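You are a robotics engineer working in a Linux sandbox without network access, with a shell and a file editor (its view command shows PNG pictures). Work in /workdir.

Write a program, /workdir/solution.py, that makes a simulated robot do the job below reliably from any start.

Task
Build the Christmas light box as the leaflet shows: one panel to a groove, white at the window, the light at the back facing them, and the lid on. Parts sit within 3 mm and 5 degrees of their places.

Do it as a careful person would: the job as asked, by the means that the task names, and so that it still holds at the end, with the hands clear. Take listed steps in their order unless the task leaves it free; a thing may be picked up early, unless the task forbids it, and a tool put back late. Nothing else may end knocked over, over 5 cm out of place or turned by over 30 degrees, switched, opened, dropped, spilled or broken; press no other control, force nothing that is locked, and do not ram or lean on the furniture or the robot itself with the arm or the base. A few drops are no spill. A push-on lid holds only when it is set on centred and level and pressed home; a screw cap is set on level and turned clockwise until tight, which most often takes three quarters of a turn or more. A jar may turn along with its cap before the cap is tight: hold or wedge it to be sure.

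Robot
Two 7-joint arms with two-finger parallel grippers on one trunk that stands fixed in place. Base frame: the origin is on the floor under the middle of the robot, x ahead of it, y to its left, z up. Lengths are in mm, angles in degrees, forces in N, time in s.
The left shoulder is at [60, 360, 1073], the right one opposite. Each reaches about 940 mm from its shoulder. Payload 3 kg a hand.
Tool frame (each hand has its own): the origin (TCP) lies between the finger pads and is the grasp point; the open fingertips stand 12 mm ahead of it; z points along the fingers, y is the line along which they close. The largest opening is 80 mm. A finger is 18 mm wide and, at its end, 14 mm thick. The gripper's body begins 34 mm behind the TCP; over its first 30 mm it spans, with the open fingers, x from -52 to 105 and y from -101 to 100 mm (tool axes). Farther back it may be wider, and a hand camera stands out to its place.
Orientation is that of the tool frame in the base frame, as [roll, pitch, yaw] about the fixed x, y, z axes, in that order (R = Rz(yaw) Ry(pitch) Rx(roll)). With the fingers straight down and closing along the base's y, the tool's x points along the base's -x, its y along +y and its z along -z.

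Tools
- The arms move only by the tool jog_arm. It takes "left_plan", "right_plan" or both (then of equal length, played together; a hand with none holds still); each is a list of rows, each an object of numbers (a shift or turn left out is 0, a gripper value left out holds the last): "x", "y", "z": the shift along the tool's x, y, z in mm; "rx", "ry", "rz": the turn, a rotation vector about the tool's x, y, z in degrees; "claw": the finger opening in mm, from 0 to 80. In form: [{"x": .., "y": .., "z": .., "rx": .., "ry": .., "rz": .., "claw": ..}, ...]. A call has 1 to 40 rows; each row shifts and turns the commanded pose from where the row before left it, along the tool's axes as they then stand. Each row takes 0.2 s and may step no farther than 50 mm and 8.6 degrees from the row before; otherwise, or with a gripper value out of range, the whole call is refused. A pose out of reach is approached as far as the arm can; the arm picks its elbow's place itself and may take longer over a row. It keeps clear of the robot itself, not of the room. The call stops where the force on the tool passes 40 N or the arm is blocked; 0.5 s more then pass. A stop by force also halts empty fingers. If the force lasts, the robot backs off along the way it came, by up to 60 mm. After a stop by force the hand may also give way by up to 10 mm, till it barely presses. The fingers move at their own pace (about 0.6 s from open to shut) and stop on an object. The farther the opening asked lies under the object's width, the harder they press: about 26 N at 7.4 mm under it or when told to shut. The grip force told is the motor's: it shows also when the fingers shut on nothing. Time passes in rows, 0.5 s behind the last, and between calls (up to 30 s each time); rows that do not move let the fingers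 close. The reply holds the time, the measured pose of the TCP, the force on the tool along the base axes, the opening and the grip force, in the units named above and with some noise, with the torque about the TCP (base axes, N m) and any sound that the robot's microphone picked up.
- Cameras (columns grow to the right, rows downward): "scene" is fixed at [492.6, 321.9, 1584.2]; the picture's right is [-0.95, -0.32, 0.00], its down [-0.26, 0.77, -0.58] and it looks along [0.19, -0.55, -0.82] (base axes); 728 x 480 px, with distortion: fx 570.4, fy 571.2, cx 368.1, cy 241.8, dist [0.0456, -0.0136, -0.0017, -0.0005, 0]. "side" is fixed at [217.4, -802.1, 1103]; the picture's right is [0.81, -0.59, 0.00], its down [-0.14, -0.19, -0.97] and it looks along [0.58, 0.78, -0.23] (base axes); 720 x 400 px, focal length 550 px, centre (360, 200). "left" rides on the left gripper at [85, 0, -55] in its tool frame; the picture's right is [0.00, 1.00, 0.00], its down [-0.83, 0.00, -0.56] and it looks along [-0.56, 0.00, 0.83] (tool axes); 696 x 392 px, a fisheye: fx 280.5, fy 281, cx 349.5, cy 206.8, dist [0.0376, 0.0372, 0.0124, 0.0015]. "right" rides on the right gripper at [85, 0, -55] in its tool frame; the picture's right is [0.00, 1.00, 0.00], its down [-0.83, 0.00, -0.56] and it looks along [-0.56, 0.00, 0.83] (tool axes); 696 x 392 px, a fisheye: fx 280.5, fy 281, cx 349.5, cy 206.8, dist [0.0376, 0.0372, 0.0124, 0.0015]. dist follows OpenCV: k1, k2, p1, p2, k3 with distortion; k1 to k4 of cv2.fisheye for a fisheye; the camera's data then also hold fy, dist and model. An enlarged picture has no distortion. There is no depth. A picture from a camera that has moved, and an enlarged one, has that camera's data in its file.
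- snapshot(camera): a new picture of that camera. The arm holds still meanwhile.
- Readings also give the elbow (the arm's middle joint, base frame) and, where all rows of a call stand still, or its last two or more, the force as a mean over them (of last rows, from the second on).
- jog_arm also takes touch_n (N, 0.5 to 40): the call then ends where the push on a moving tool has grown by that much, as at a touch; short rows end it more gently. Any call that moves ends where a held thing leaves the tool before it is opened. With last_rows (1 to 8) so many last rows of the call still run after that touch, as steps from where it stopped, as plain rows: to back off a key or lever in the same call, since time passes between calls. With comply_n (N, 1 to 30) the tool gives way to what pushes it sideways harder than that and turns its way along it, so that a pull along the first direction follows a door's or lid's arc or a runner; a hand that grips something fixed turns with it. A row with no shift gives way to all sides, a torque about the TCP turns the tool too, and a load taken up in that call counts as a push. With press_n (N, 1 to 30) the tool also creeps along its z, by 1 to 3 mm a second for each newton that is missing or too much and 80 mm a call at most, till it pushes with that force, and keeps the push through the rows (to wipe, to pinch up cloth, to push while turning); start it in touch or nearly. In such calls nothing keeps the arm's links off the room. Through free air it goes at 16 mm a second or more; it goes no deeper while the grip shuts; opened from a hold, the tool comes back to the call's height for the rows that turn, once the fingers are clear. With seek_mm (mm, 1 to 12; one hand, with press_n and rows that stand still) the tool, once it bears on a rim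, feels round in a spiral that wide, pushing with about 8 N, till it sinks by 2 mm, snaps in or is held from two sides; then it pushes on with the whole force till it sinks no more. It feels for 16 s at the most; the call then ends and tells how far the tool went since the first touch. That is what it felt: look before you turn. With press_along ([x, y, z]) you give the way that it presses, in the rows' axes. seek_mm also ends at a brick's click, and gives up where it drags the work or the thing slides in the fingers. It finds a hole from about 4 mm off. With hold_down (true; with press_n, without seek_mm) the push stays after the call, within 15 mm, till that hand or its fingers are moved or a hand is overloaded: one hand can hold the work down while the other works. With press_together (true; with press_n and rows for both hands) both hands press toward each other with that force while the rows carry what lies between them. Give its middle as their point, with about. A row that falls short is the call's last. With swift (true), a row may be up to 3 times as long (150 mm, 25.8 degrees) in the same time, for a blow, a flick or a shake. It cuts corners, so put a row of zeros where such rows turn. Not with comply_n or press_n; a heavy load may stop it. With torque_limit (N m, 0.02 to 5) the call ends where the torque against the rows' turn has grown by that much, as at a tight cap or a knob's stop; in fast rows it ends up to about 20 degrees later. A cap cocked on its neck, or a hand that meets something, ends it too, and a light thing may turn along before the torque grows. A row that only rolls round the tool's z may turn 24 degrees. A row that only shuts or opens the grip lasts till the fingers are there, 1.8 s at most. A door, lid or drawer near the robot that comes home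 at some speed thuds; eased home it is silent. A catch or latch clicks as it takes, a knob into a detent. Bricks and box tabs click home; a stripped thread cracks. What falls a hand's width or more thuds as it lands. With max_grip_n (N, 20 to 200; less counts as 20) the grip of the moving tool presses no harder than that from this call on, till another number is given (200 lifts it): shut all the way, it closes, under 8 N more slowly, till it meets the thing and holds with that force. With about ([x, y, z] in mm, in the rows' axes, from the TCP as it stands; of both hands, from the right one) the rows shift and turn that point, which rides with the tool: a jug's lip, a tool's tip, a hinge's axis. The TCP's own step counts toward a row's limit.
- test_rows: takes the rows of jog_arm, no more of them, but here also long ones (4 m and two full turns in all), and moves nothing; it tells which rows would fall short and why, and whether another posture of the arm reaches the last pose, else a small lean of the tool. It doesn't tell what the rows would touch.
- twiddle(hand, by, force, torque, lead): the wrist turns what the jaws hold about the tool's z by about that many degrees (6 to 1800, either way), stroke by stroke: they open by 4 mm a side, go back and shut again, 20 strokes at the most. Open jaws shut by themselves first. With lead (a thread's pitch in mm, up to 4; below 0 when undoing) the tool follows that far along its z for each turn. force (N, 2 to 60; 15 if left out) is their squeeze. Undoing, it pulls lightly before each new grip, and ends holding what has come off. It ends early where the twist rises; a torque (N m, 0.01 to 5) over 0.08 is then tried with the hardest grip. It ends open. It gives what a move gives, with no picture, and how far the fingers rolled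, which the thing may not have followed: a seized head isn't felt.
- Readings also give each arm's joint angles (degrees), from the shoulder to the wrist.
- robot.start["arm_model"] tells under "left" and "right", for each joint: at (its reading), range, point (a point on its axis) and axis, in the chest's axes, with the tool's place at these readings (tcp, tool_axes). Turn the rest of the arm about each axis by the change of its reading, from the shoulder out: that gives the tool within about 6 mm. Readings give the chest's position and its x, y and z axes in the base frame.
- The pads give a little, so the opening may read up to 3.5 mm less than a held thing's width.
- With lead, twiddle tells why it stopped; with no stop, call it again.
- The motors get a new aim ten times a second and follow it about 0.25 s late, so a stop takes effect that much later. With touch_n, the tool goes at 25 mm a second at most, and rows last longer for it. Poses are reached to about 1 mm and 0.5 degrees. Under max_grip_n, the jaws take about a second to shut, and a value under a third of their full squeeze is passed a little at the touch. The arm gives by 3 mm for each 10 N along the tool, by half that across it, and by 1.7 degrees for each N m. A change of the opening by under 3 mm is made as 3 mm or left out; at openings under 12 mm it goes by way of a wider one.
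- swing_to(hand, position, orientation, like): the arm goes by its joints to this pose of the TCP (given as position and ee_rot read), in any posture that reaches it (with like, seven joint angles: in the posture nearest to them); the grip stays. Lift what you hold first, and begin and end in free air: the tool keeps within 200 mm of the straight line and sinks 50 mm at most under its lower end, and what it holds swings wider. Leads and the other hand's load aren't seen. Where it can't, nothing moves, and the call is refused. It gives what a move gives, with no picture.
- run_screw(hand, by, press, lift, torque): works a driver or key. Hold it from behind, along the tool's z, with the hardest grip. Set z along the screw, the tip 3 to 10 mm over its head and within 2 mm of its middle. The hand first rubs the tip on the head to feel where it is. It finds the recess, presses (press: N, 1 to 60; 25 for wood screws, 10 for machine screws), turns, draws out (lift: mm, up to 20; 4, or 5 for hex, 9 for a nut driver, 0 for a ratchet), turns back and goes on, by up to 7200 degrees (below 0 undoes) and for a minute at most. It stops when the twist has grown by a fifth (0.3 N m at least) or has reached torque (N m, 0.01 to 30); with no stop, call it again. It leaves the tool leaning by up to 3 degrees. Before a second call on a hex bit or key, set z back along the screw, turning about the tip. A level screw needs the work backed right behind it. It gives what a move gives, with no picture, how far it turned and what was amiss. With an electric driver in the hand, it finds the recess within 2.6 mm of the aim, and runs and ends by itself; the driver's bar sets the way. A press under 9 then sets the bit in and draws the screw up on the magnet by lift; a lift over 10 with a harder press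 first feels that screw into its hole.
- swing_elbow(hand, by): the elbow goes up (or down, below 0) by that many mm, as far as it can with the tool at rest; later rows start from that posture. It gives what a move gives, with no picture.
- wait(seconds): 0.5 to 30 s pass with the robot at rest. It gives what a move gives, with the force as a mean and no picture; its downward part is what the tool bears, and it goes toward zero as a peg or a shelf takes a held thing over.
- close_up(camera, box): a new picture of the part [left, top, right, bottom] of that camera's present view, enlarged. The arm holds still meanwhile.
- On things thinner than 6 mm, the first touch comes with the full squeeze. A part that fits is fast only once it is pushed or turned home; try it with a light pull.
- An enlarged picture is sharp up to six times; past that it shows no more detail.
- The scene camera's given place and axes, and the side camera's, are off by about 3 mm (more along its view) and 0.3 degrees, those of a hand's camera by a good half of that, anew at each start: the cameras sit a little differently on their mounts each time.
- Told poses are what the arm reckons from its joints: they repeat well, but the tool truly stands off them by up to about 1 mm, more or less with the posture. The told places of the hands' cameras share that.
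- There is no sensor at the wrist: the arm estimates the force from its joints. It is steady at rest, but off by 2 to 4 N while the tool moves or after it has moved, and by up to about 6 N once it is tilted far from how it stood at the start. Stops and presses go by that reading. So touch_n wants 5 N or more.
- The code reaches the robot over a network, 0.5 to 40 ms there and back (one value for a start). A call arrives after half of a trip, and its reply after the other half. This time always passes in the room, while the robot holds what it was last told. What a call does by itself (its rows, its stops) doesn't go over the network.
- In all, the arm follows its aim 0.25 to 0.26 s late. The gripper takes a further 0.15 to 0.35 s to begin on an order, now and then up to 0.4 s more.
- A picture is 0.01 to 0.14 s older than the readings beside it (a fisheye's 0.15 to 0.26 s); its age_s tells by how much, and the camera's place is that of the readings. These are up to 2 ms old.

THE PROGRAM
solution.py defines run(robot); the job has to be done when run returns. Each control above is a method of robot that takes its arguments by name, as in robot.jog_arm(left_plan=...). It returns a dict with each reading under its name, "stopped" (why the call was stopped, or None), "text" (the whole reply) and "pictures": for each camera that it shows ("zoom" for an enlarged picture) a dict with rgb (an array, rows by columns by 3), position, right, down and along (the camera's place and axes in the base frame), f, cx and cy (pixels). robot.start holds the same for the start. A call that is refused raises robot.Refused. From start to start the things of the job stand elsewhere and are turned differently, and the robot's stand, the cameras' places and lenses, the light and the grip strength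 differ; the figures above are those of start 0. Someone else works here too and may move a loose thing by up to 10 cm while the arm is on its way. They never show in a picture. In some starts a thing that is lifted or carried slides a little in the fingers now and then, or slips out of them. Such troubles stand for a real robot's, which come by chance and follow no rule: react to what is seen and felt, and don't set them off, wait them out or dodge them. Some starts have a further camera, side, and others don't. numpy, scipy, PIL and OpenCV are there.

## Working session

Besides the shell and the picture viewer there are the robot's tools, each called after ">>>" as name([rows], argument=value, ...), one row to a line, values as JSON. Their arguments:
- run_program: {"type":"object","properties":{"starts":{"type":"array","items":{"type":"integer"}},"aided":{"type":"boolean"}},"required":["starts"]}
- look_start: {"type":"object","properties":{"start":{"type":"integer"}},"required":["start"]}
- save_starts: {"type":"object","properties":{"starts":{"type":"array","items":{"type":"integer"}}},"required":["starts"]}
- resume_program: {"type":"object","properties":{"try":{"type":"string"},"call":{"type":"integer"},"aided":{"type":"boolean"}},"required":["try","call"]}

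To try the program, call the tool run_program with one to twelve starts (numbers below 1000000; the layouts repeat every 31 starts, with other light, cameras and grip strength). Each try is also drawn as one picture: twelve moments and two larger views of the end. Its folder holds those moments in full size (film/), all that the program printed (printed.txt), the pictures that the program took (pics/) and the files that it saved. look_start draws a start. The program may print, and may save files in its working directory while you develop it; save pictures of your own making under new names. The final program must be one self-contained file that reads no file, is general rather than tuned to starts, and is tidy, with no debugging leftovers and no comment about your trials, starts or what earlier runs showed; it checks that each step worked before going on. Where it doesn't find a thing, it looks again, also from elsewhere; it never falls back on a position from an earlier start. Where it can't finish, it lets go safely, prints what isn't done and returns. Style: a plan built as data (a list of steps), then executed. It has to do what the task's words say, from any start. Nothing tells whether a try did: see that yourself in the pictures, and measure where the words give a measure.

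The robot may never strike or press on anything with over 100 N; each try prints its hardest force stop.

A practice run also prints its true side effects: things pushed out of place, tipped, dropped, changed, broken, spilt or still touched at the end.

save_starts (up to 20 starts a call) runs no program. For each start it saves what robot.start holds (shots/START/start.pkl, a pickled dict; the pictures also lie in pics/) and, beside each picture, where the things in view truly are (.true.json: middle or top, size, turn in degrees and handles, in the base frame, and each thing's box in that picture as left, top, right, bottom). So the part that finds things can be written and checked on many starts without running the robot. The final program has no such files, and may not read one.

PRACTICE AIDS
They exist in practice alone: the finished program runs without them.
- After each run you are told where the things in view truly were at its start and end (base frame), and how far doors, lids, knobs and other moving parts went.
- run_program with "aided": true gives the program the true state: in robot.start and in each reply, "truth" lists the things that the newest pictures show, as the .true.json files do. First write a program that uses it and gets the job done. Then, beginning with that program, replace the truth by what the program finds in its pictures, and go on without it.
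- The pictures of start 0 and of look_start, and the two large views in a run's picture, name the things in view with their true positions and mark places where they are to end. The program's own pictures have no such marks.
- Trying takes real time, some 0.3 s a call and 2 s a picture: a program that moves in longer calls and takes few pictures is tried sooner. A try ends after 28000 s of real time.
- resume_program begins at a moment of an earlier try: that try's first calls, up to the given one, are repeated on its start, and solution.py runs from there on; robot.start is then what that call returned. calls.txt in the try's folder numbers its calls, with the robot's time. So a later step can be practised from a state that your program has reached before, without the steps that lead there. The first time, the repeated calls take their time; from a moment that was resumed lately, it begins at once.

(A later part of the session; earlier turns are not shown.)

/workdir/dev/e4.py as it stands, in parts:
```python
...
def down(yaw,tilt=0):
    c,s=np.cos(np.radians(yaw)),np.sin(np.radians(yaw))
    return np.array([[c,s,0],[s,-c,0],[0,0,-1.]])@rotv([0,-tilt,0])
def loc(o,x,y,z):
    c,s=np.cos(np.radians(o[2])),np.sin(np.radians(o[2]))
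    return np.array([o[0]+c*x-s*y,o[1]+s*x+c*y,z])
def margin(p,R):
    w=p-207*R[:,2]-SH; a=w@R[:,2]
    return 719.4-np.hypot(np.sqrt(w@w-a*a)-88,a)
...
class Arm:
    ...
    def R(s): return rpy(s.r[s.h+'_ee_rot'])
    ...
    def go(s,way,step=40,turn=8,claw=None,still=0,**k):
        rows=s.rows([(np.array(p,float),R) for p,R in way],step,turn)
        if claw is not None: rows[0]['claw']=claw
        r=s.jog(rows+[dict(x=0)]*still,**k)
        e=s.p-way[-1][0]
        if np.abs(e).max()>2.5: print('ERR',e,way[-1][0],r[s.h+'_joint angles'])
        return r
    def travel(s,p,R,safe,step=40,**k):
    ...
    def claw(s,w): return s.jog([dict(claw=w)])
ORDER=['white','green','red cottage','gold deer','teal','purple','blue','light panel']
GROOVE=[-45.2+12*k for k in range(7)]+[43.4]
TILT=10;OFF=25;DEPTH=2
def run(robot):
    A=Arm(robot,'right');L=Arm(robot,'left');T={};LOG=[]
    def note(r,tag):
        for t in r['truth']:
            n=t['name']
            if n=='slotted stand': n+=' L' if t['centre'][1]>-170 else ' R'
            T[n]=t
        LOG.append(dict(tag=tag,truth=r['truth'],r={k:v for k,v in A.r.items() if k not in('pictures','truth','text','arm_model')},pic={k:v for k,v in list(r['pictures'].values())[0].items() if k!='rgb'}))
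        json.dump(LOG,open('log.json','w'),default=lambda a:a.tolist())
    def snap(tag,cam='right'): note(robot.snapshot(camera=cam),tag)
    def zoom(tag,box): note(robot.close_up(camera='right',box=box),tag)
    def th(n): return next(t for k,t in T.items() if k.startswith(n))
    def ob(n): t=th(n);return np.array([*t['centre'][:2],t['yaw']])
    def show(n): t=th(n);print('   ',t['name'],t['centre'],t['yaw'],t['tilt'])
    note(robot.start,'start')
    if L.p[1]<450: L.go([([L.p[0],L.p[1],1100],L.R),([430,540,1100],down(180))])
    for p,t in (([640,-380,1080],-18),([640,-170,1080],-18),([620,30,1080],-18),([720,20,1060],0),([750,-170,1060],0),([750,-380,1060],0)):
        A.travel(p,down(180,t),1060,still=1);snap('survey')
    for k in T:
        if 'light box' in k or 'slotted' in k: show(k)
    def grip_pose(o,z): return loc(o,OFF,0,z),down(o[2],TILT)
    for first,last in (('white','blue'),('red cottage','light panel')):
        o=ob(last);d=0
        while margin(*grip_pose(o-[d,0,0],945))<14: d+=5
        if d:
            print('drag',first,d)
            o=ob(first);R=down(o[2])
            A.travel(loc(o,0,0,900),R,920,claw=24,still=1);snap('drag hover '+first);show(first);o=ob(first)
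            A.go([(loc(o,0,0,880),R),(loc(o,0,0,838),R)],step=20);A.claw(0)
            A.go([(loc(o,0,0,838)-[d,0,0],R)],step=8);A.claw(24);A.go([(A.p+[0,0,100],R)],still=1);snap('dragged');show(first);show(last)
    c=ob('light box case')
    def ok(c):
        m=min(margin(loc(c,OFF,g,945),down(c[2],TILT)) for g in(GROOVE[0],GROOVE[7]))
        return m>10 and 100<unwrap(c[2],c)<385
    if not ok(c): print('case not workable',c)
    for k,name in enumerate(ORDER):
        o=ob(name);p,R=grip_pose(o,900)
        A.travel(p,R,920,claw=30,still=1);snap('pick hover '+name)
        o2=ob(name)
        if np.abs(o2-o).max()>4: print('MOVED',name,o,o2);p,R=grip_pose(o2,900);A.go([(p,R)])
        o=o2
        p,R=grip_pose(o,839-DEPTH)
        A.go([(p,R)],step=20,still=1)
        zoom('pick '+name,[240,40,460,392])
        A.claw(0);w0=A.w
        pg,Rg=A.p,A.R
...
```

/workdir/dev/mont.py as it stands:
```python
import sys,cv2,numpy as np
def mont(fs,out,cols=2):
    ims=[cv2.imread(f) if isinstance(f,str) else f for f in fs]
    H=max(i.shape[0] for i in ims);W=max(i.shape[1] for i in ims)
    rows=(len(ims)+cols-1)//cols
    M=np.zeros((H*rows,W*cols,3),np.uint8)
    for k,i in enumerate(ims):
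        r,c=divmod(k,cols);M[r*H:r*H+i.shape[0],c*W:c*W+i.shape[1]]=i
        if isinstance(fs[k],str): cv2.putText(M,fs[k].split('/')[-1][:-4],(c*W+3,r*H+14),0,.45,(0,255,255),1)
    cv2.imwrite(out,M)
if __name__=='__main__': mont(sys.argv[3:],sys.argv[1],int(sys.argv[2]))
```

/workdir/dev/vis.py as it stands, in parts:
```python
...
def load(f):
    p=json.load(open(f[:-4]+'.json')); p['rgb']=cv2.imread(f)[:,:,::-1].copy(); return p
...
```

```bash
cd /workdir; for d in $(ls -d runs/* | tail -2); do echo $d; ls $d; cut -c1-200 $d/printed.txt; done
```

```text
runs/007_start1
calls.txt
film
film.png
log.json
pics
printed.txt
solution.py
    light box case [783.0, -155.0, 789.0] -92.0 0
    red light box lid [635.0, -173.0, 757.0] -93.0 0
    slotted stand [733.0, -357.0, 750.0] -100.0 0
    slotted stand [727.0, 4.0, 750.0] -90.0 0
    light box leaflet [989.0, -104.0, 873.0] -89.0 0
drag white 35
    white snowman panel [626.0, 4.0, 793.0] -90.0 3
    white snowman panel [592.0, 5.0, 793.0] -90.0 0
    blue sky panel [786.0, 5.0, 793.0] -90.0 6
    white snowman panel [592.0, 4.0, 908.0] -90.0 0
    white snowman panel [738.0, -154.0, 898.0] -92.0 4
white t 31.1 w 1.2 1.2 case [ 783. -155.  -92.] [ 783. -155.  -92.] q [-8.3, 34.9, 24.5, 93.3, -0.6, 50.7, -76.0]
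    white snowman panel [737.0, -155.0, 869.0] -92.0 0
    light box case [782.0, -157.0, 789.0] -91.0 0
  force [0.2, 0.5, -2.9] [ 736.9 -180.   853.3]
    white snowman panel [738.0, -155.0, 791.0] -92.0 0
    light box case [782.0, -156.0, 789.0] -92.0 0
    green fir panel [764.0, -361.0, 909.0] -100.0 0
    green fir panel [749.0, -156.0, 898.0] -92.0 3
green t 51.3 w 1.2 1.2 case [ 782. -156.  -92.] [ 782. -156.  -92.] q [-7.7, 36.7, 23.9, 90.3, -1.3, 52.0, -75.8]
    green fir panel [749.0, -157.0, 868.0] -92.0 0
    light box case [782.0, -157.0, 789.0] -92.0 0
  force [0.1, 1.6, 1.9] [ 747.9 -182.9  853.4]
    green fir panel [750.0, -157.0, 791.0] -92.0 0
    light box case [782.0, -158.0, 789.0] -92.0 0
    red cottage panel [633.0, -338.0, 908.0] -100.0 0
    red cottage panel [762.0, -158.0, 898.0] -92.0 3
red cottage t 71.9 w 1.2 1.2 case [ 782. -158.  -92.] [ 782. -158.  -92.] q [-7.3, 38.9, 23.7, 86.5, -1.9, 53.7, -75.8]
    red cottage panel [761.0, -159.0, 868.0] -92.0 0
    light box case [782.0, -159.0, 789.0] -91.0 0
  force [0.4, 1.3, -0.1] [ 760.3 -184.1  853.9]
    red cottage panel [761.0, -159.0, 791.0] -92.0 0
    light box case [782.0, -159.0, 789.0] -91.0 0
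    gold deer panel [721.0, 5.0, 908.0] -90.0 0
    gold deer panel [774.0, -160.0, 899.0] -91.0 3
gold deer t 91.7 w 1.2 1.2 case [ 782. -159.  -91.] [ 782. -159.  -91.] q [-6.7, 41.3, 23.2, 82.2, -2.2, 55.8, -76.8]
    gold deer panel [772.0, -161.0, 868.0] -91.0 0
    light box case [781.0, -161.0, 789.0] -91.0 0
  force [0.2, 1.4, 0.2] [ 771.9 -186.2  853.7]
    gold deer panel [772.0, -161.0, 791.0] -91.0 0
    light box case [782.0, -161.0, 789.0] -91.0 0
    teal forest panel [655.0, 4.0, 908.0] -90.0 0
    teal forest panel [786.0, -161.0, 898.0] -91.0 4
teal t 112.4 w 1.2 1.2 case [ 782. -161.  -91.] [ 782. -161.  -91.] q [-6.0, 43.6, 22.7, 78.2, -2.6, 57.5, -77.2]
    teal forest panel [785.0, -163.0, 868.0] -91.0 0
    light box case [782.0, -162.0, 789.0] -91.0 0
  force [0.7, 2.4, -2.0] [ 784.5 -187.5  853.6]
    teal forest panel [786.0, -162.0, 791.0] -91.0 0
    light box case [782.0, -162.0, 789.0] -91.0 0
    purple mountain panel [697.0, -350.0, 908.0] -100.0 0
    purple mountain panel [796.0, -163.0, 894.0] -91.0 1
purple t 133.0 w 1.2 1.2 case [ 782. -162.  -91.] [ 782. -162.  -91.] q [-5.1, 46.2, 22.5, 73.4, -3.4, 60.0, -77.0]
    purple mountain panel [797.0, -166.0, 865.0] -91.0 2
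    light box case [783.0, -166.0, 789.0] -92.0 0
  force [0.7, 1.8, 1.1] [ 796.4 -189.4  854.1]
    purple mountain panel [797.0, -166.0, 791.0] -91.0 0
    light box case [782.0, -165.0, 789.0] -91.0 0
    blue sky panel [783.0, 5.0, 908.0] -90.0 0
    blue sky panel [810.0, -167.0, 899.0] -91.0 3
blue t 153.1 w 1.5 1.5 case [ 782. -165.  -91.] [ 782. -165.  -91.] q [-4.0, 49.0, 21.4, 67.8, -3.5, 62.8, -77.5]
    blue sky panel [809.0, -168.0, 868.0] -91.0 0
    light box case [783.0, -167.0, 789.0] -92.0 0
  force [0.8, 1.7, -0.2] [ 808.5 -192.3  853.6]
    blue sky panel [809.0, -168.0, 791.0] -92.0 0
    light box case [782.0, -167.0, 789.0] -91.0 0
    light panel [829.0, -374.0, 908.0] -100.0 1
    light panel [826.0, -171.0, 895.0] -91.0 0
light panel t 173.6 w 9.5 9.5 case [ 782. -167.  -91.] [ 782. -167.  -91.] q [-2.9, 52.9, 20.7, 60.8, -3.5, 65.6, -77.8]
STOP stopped in row 10 (right hand): the force on the tool changed by as much as was asked; the commanded pose now lies on the row's line, as far along as the tool got [ 825.8 -200.   929.8] [1.3, 2.5
TEXT ["stopped in row 10 (right hand): the force on the tool changed by as much as was asked; the commanded pose now lies on the row's line, as far along as the tool got"]
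ERR [ 0.37 -4.64 17.7 ] [ 825.43 -195.36  912.1 ] [-3.1, 53.7, 20.6, 61.1, -3.7, 64.7, -78.6]
    light panel [826.0, -175.0, 884.0] -91.0 0
    light box case [782.0, -167.0, 789.0] -91.0 0
STOP stopped in row 3 (right hand): the force on the tool changed by as much as was asked; the commanded pose now lies on the row's line, as far along as the tool got [ 825.3 -200.4  929.9] [2.2, 1.5,
TEXT ["stopped in row 3 (right hand): the force on the tool changed by as much as was asked; the commanded pose now lies on the row's line, as far along as the tool got"]
ERR [-0.5 -0.4 76.4] [np.float64(825.8), np.float64(-200.0), 853.5] [-3.3, 53.5, 20.7, 61.5, -3.6, 64.5, -78.7]
  force [2.2, 1.5, 0.2] [ 825.3 -200.4  929.9]
    light panel [826.0, -175.0, 852.0] -92.0 39
    light box case [782.0, -167.0, 789.0] -91.0 0
    red light box lid [635.0, -173.0, 757.0] -93.0 0
lid w 20.5
    red light box lid [635.0, -173.0, 867.0] -93.0 0
    red light box lid [782.0, -167.0, 865.0] -91.0 1
    light box case [791.0, -167.0, 797.0] -91.0 9
STOP stopped in row 4 (right hand): the force on the tool changed by as much as was asked; the commanded pose now lies on the row's line, as far along as the tool got [ 780.7 -166.6  871.4] [-0.7, 0.6
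TEXT ["stopped in row 4 (right hand): the force on the tool changed by as much as was asked; the commanded pose now lies on the row's line, as far along as the tool got"]
ERR [-1.3  0.4 21.4] [ 782. -167.  850.] [12.6, 48.7, 3.4, 74.5, -3.0, 56.8, 14.5]
lid z [ 780.7 -166.6  871.4] [-0.7, 0.6, -0.4]
    red light box lid [662.0, -164.0, 757.0] -92.0 0
    light box case [783.0, -167.0, 789.0] -92.0 0
runs/007_start17
calls.txt
film
film.png
log.json
pics
printed.txt
solution.py
    light box case [784.0, -163.0, 789.0] -92.0 0
    red light box lid [640.0, -165.0, 757.0] -90.0 0
    slotted stand [719.0, 2.0, 750.0] -85.0 0
    slotted stand [725.0, -329.0, 750.0] -91.0 0
    light box leaflet [994.0, -127.0, 873.0] -86.0 0
drag white 35
    white snowman panel [618.0, -7.0, 793.0] -85.0 3
    white snowman panel [589.0, -7.0, 793.0] -85.0 6
    blue sky panel [778.0, 10.0, 793.0] -85.0 5
STOP stopped in row 5 (right hand): the held thing left the tool; the commanded pose is now the measured one [591.4 -31.7 953.6] [0.4, -0.3, -1.3]
TEXT ['stopped in row 5 (right hand): the held thing left the tool; the commanded pose is now the measured one']
    white snowman panel [589.0, -7.0, 793.0] -85.0 0
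    white snowman panel [589.0, -7.0, 793.0] -85.0 0
white t 34.8 w 1.5 0.0 case [ 784. -163.  -92.] [ 784. -163.  -92.] q [-7.0, 34.5, 22.0, 93.2, 1.5, 51.3, -77.7]
LOST
    white snowman panel [589.0, -7.0, 793.0] -85.0 0
```

```bash
cd /workdir; ls runs; ls runs/007_start1/pics/*.png | xargs -n1 basename | tr '\n' ' '; python3 - <<'E'
import json,glob,sys
sys.path.insert(0,'dev')
from mont import mont
L=json.load(open('runs/007_start1/log.json'))
fs=[f for f in sorted(glob.glob('runs/007_start1/pics/*.png')) if '/000_' not in f]
print(len(L),len(fs))
tags=[l['tag'] for l in L[1:]]
print(tags)
m=dict(zip(tags,fs))
mont([m[t] for t in ['pick white','lifted white','hover gold deer','hover2 blue','hover2 purple','hover2 light panel']],'w/a.png',3)
mont(fs[:6],'w/b.png',2)
E
```

```text
003_start0
004_start1
005_start4
006_start1
007_start1
007_start17
000_left.png 000_right.png 000_scene.png 000_side.png 002_right.png 004_right.png 007_right.png 009_right.png 011_right.png 014_right.png 016_right.png 024_right.png 026_right.png 028_zoom.png 033_zoom.png 035_zoom.png 038_zoom.png 040_zoom.png 045_zoom.png 047_right.png 050_zoom.png 054_zoom.png 057_zoom.png 059_zoom.png 062_zoom.png 067_zoom.png 069_right.png 071_zoom.png 076_zoom.png 078_zoom.png 081_zoom.png 083_zoom.png 088_zoom.png 090_right.png 093_zoom.png 097_zoom.png 100_zoom.png 102_zoom.png 105_zoom.png 110_zoom.png 112_right.png 114_zoom.png 119_zoom.png 121_zoom.png 123_zoom.png 126_zoom.png 130_zoom.png 133_right.png 135_zoom.png 139_zoom.png 142_zoom.png 144_zoom.png 146_zoom.png 151_zoom.png 153_right.png 155_zoom.png 160_zoom.png 162_zoom.png 164_zoom.png 167_zoom.png 171_zoom.png 173_right.png 176_zoom.png 180_zoom.png 182_zoom.png 184_zoom.png 187_zoom.png 191_zoom.png 193_right.png 198_right.png 200_right.png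 204_right.png 69 68
['survey', 'survey', 'survey', 'survey', 'survey', 'survey', 'drag hover white', 'dragged', 'pick hover white', 'pick white', 'lifted white', 'hover white', 'hover2 white', 'entered white', 'placed white', 'pick hover green', 'pick green', 'lifted green', 'hover green', 'hover2 green', 'entered green', 'placed green', 'pick hover red cottage', 'pick red cottage', 'lifted red cottage', 'hover red cottage', 'hover2 red cottage', 'entered red cottage', 'placed red cottage', 'pick hover gold deer', 'pick gold deer', 'lifted gold deer', 'hover gold deer', 'hover2 gold deer', 'entered gold deer', 'placed gold deer', 'pick hover teal', 'pick teal', 'lifted teal', 'hover teal', 'hover2 teal', 'entered teal', 'placed teal', 'pick hover purple', 'pick purple', 'lifted purple', 'hover purple', 'hover2 purple', 'entered purple', 'placed purple', 'pick hover blue', 'pick blue', 'lifted blue', 'hover blue', 'hover2 blue', 'entered blue', 'placed blue', 'pick hover light panel', 'pick light panel', 'lifted light panel', 'hover light panel', 'hover2 light panel', 'entered light panel', 'placed light panel', 'lid hover', 'lid lifted', 'lid over', 'lid on']
```

View /workdir/w/a.png

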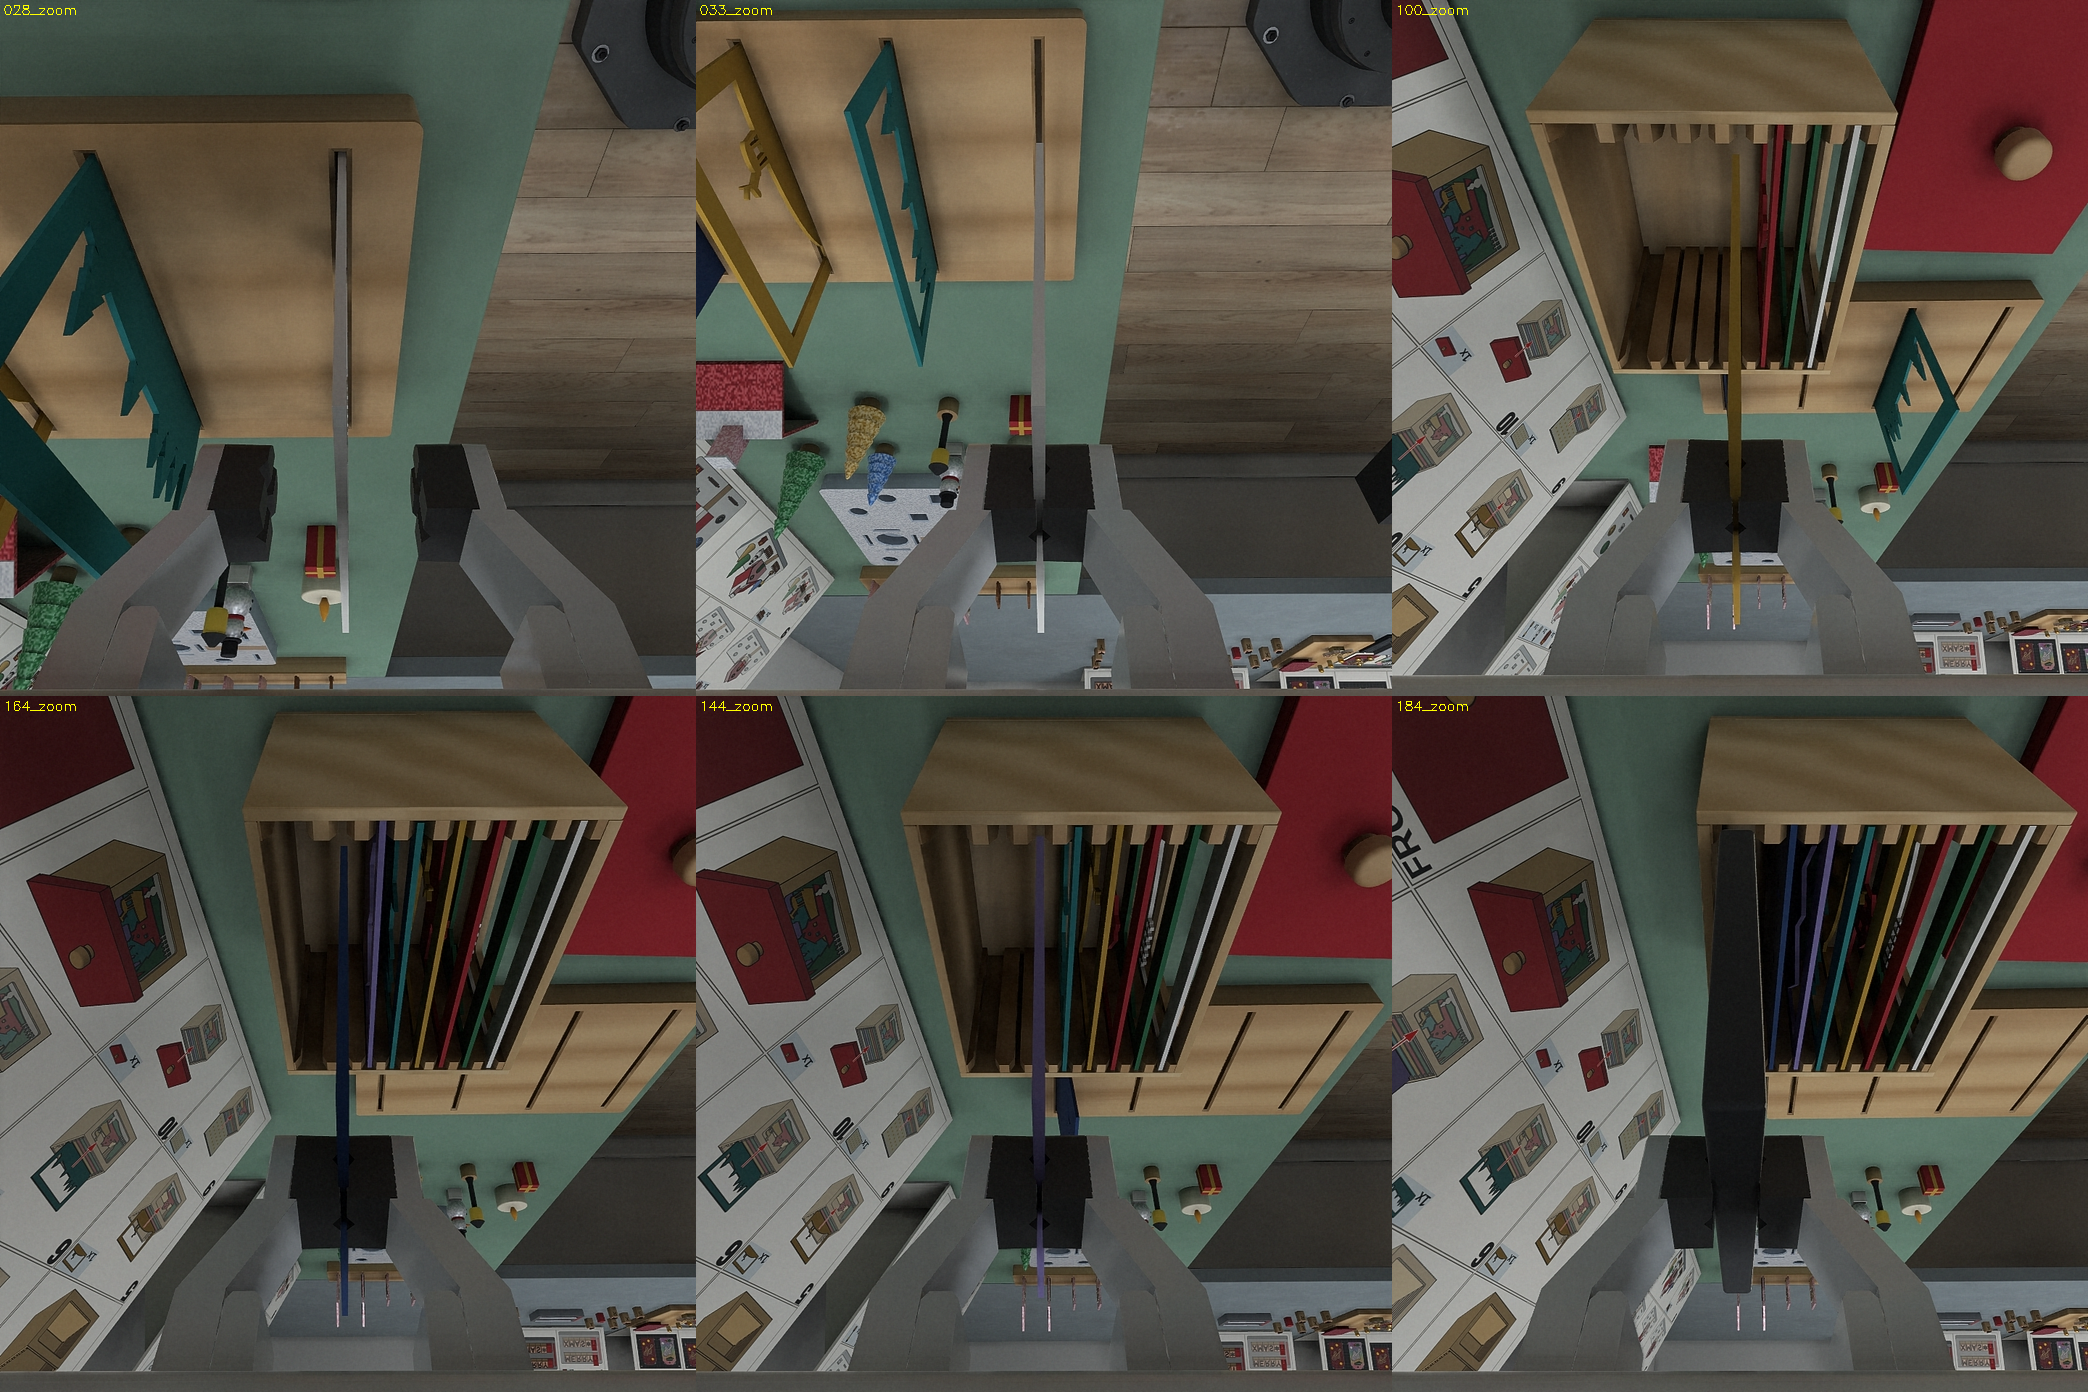

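View /workdir/w/b.png

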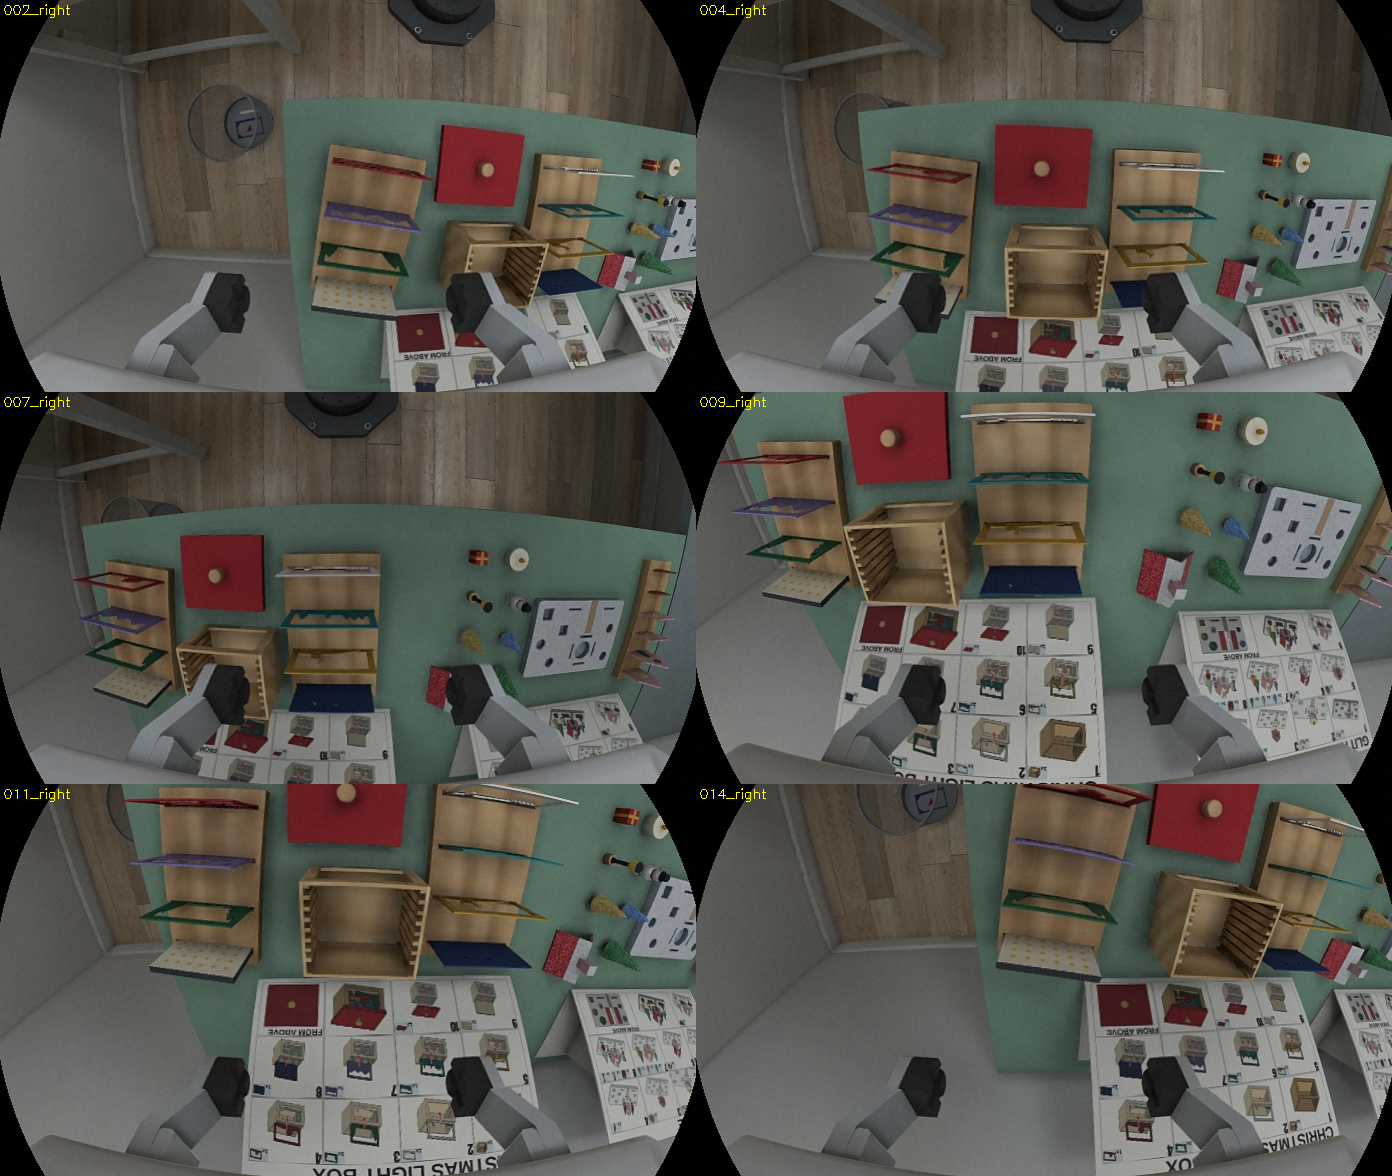

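```bash
cd /workdir; cat runs/007_start17/calls.txt | tail -14; python3 - <<'E'
import json,glob,sys
sys.path.insert(0,'dev')
from mont import mont
for d in('007_start1','007_start17'):
    L=json.load(open(f'runs/{d}/log.json'))
    print([(l['tag'],l['r']['right_gripper_force'],l['r']['right_width']) for l in L if 'lifted' in l['tag'] or 'hover2' in l['tag']])
fs=[f for f in sorted(glob.glob('runs/007_start1/pics/*.png')) if '/000_' not in f]
L=json.load(open('runs/007_start1/log.json'))
m=dict(zip([l['tag'] for l in L[1:]],fs))
f17=[f for f in sorted(glob.glob('runs/007_start17/pics/*.png')) if '/000_' not in f]
mont([m[t] for t in ['lifted purple','lifted light panel','hover light panel']]+f17[9:12],'w/a.png',3)
E
```

```text
20 25.3 s jog_arm
21 25.3 s snapshot
22 26.7 s jog_arm
23 26.7 s snapshot
24 28.2 s jog_arm
25 28.3 s close_up
26 29.4 s jog_arm
27 30.8 s jog_arm
28 32.2 s jog_arm
29 32.3 s close_up
30 34.8 s jog_arm
31 34.9 s close_up
32 34.9 s snapshot
33 35.0 s snapshot
[('lifted white', 37.4, 1.2), ('hover2 white', 36.8, 1.2), ('lifted green', 37.1, 1.2), ('hover2 green', 37.0, 1.2), ('lifted red cottage', 36.8, 1.2), ('hover2 red cottage', 37.3, 1.2), ('lifted gold deer', 36.6, 1.2), ('hover2 gold deer', 37.0, 1.2), ('lifted teal', 37.2, 1.2), ('hover2 teal', 36.5, 1.2), ('lifted purple', 37.3, 1.2), ('hover2 purple', 37.3, 1.2), ('lifted blue', 36.9, 1.5), ('hover2 blue', 36.8, 1.5), ('lifted light panel', 36.9, 9.5), ('hover2 light panel', 36.7, 9.5), ('lid lifted', 37.4, 20.5)]
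[('lifted white', 23.2, 0.0)]
```

View /workdir/w/a.png

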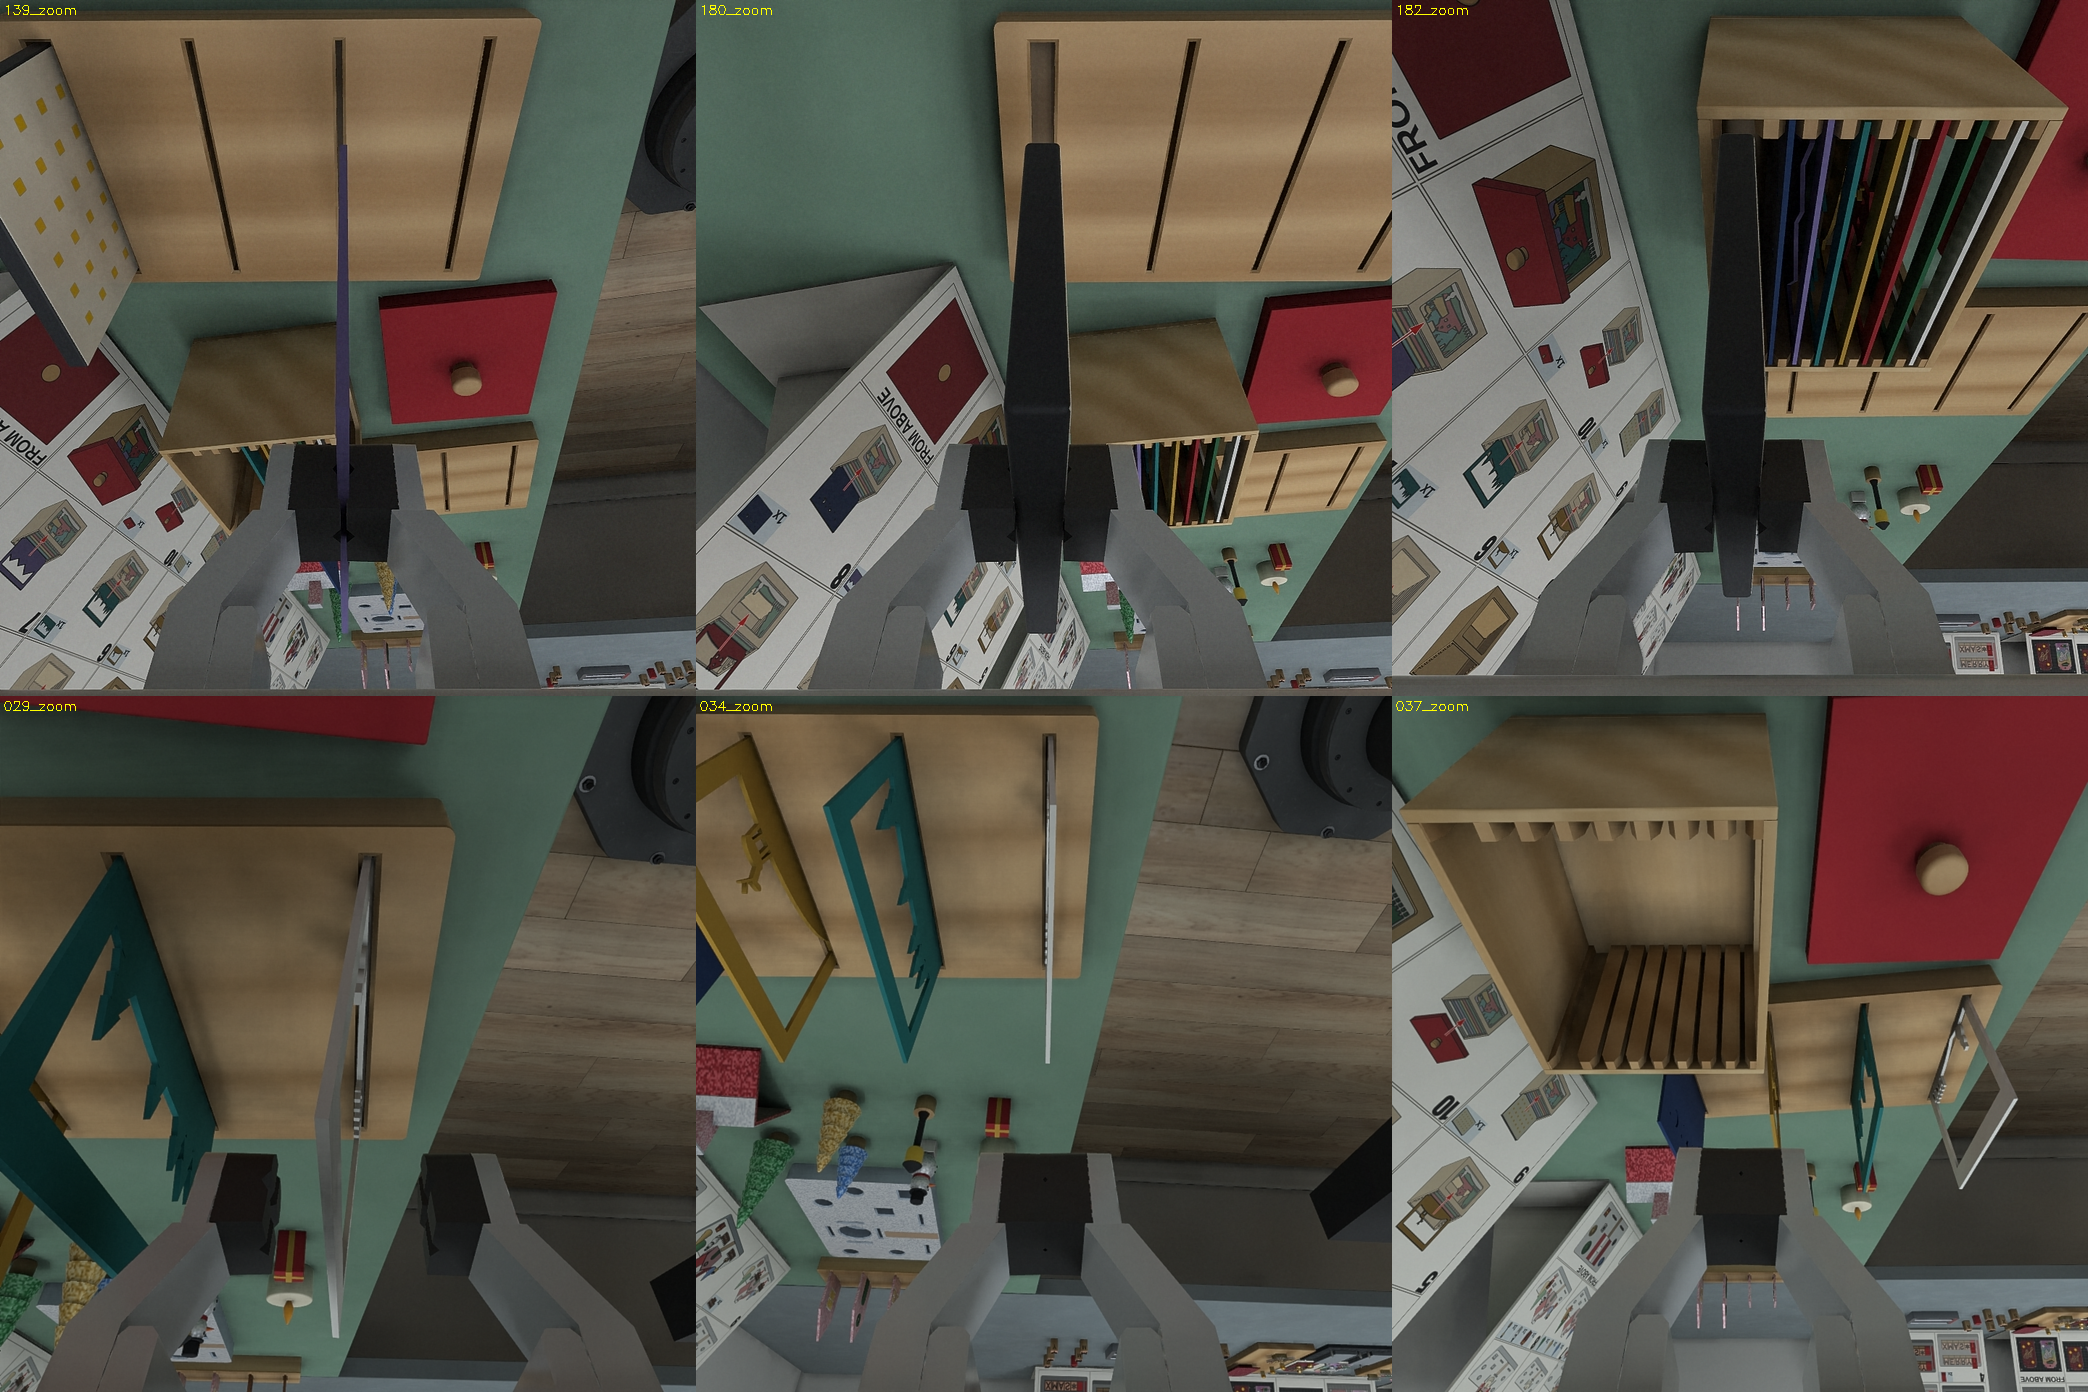

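```bash
cd /workdir; python3 - <<'E'
s=open('dev/e4.py').read()
head=s[:s.index('TILT=10')]
open('dev/head.py','w').write(head)
open('dev/e5.py','w').write(head+'''
def run(robot):
    A=Arm(robot,'right');L=Arm(robot,'left')
    if L.p[1]<450: L.go([([L.p[0],L.p[1],1100],L.R),([430,540,1100],down(180))])
    A.travel([640,-170,1080],down(180,-18),1060);A.r['truth']=robot.snapshot(camera='right')['truth']
    T0={t['name']:t for t in A.r['truth']}
    def th(n): return next(t for t in A.r['truth'] if t['name'].startswith(n))
    def ob(n): t=th(n);return np.array([*t['centre'][:2],t['yaw']])
    def rel(n,tag):
        t=th(n);print('  ',tag,A.r['time'],'rel',A.R.T@(np.array(t['centre'])-A.p),'tilt',t['tilt'],'at',t['centre'],'w',A.w,A.r['right_gripper_force'])
    print('case',ob('light box case'),'lid',ob('red light'))
    for k,name in enumerate(ORDER):
        off,tilt,depth=[(0,0,2),(25,10,2),(0,0,9)][k%3]
        o=ob(name);R=down(o[2],tilt)
        if margin(loc(o,off,0,945),R)<5: continue
        A.travel(loc(o,off,0,880),R,900,claw=30)
        o2=ob(name)
        if np.abs(o2-o).max()>4: print('MOVED',name,o,o2);o=o2;R=down(o[2],tilt);A.go([(loc(o,off,0,880),R)])
        A.go([(loc(o,off,0,839-depth),R)],step=25);A.claw(0);print(name,off,tilt,depth);rel(name,'grip')
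        pg,Rg=A.p,A.R
        top=Rg.T@(loc(o,0,0,839)-pg);Rp=Rg.T@down(o[2])
        r=A.go([(pg+[0,0,25],Rg),(pg+[0,0,115],Rg)],step=25);rel(name,'lift')
        c=ob('light box case')
        def tool(c,x,z,roll):
            Q=down(c[2],roll);R=Q@Rp.T
            return loc(c,62+x,GROOVE[k],838+z)-Q@[62,0,92]-R@top,R
        if A.w>.6: A.travel(*tool(c,-2.5,12,4),950,step=30);rel(name,'carry')
        if A.w<.6:
            A.r=robot.wait(seconds=1);rel(name,'LOST');continue
        if np.abs(c-ob('light box case')).max()>3: print('CASE MOVED',c,ob('light box case'))
        c=ob('light box case')
        if margin(*tool(c,0,12,0))<3: print('far');return
        A.go([tool(c,-2.5,-3.8,4),tool(c,1.5,-3.8,4),tool(c,2.2,-11,4),tool(c,2.2,-13,0),tool(c,2.2,-18,0)],step=4,turn=2,touch_n=8);rel(name,'enter')
        if A.r['stopped']: return
        p=A.p;A.go([([p[0],p[1],853.5],A.R)],step=15);rel(name,'down')
        A.claw(16);A.go([(A.p+[0,0,50],A.R)]);print('   end',th(name)['centre'],th(name)['tilt'])
    print('case',ob('light box case'),'lid',ob('red light'))
''')
E
cp dev/e5.py solution.py
```

```text
(no output)
```

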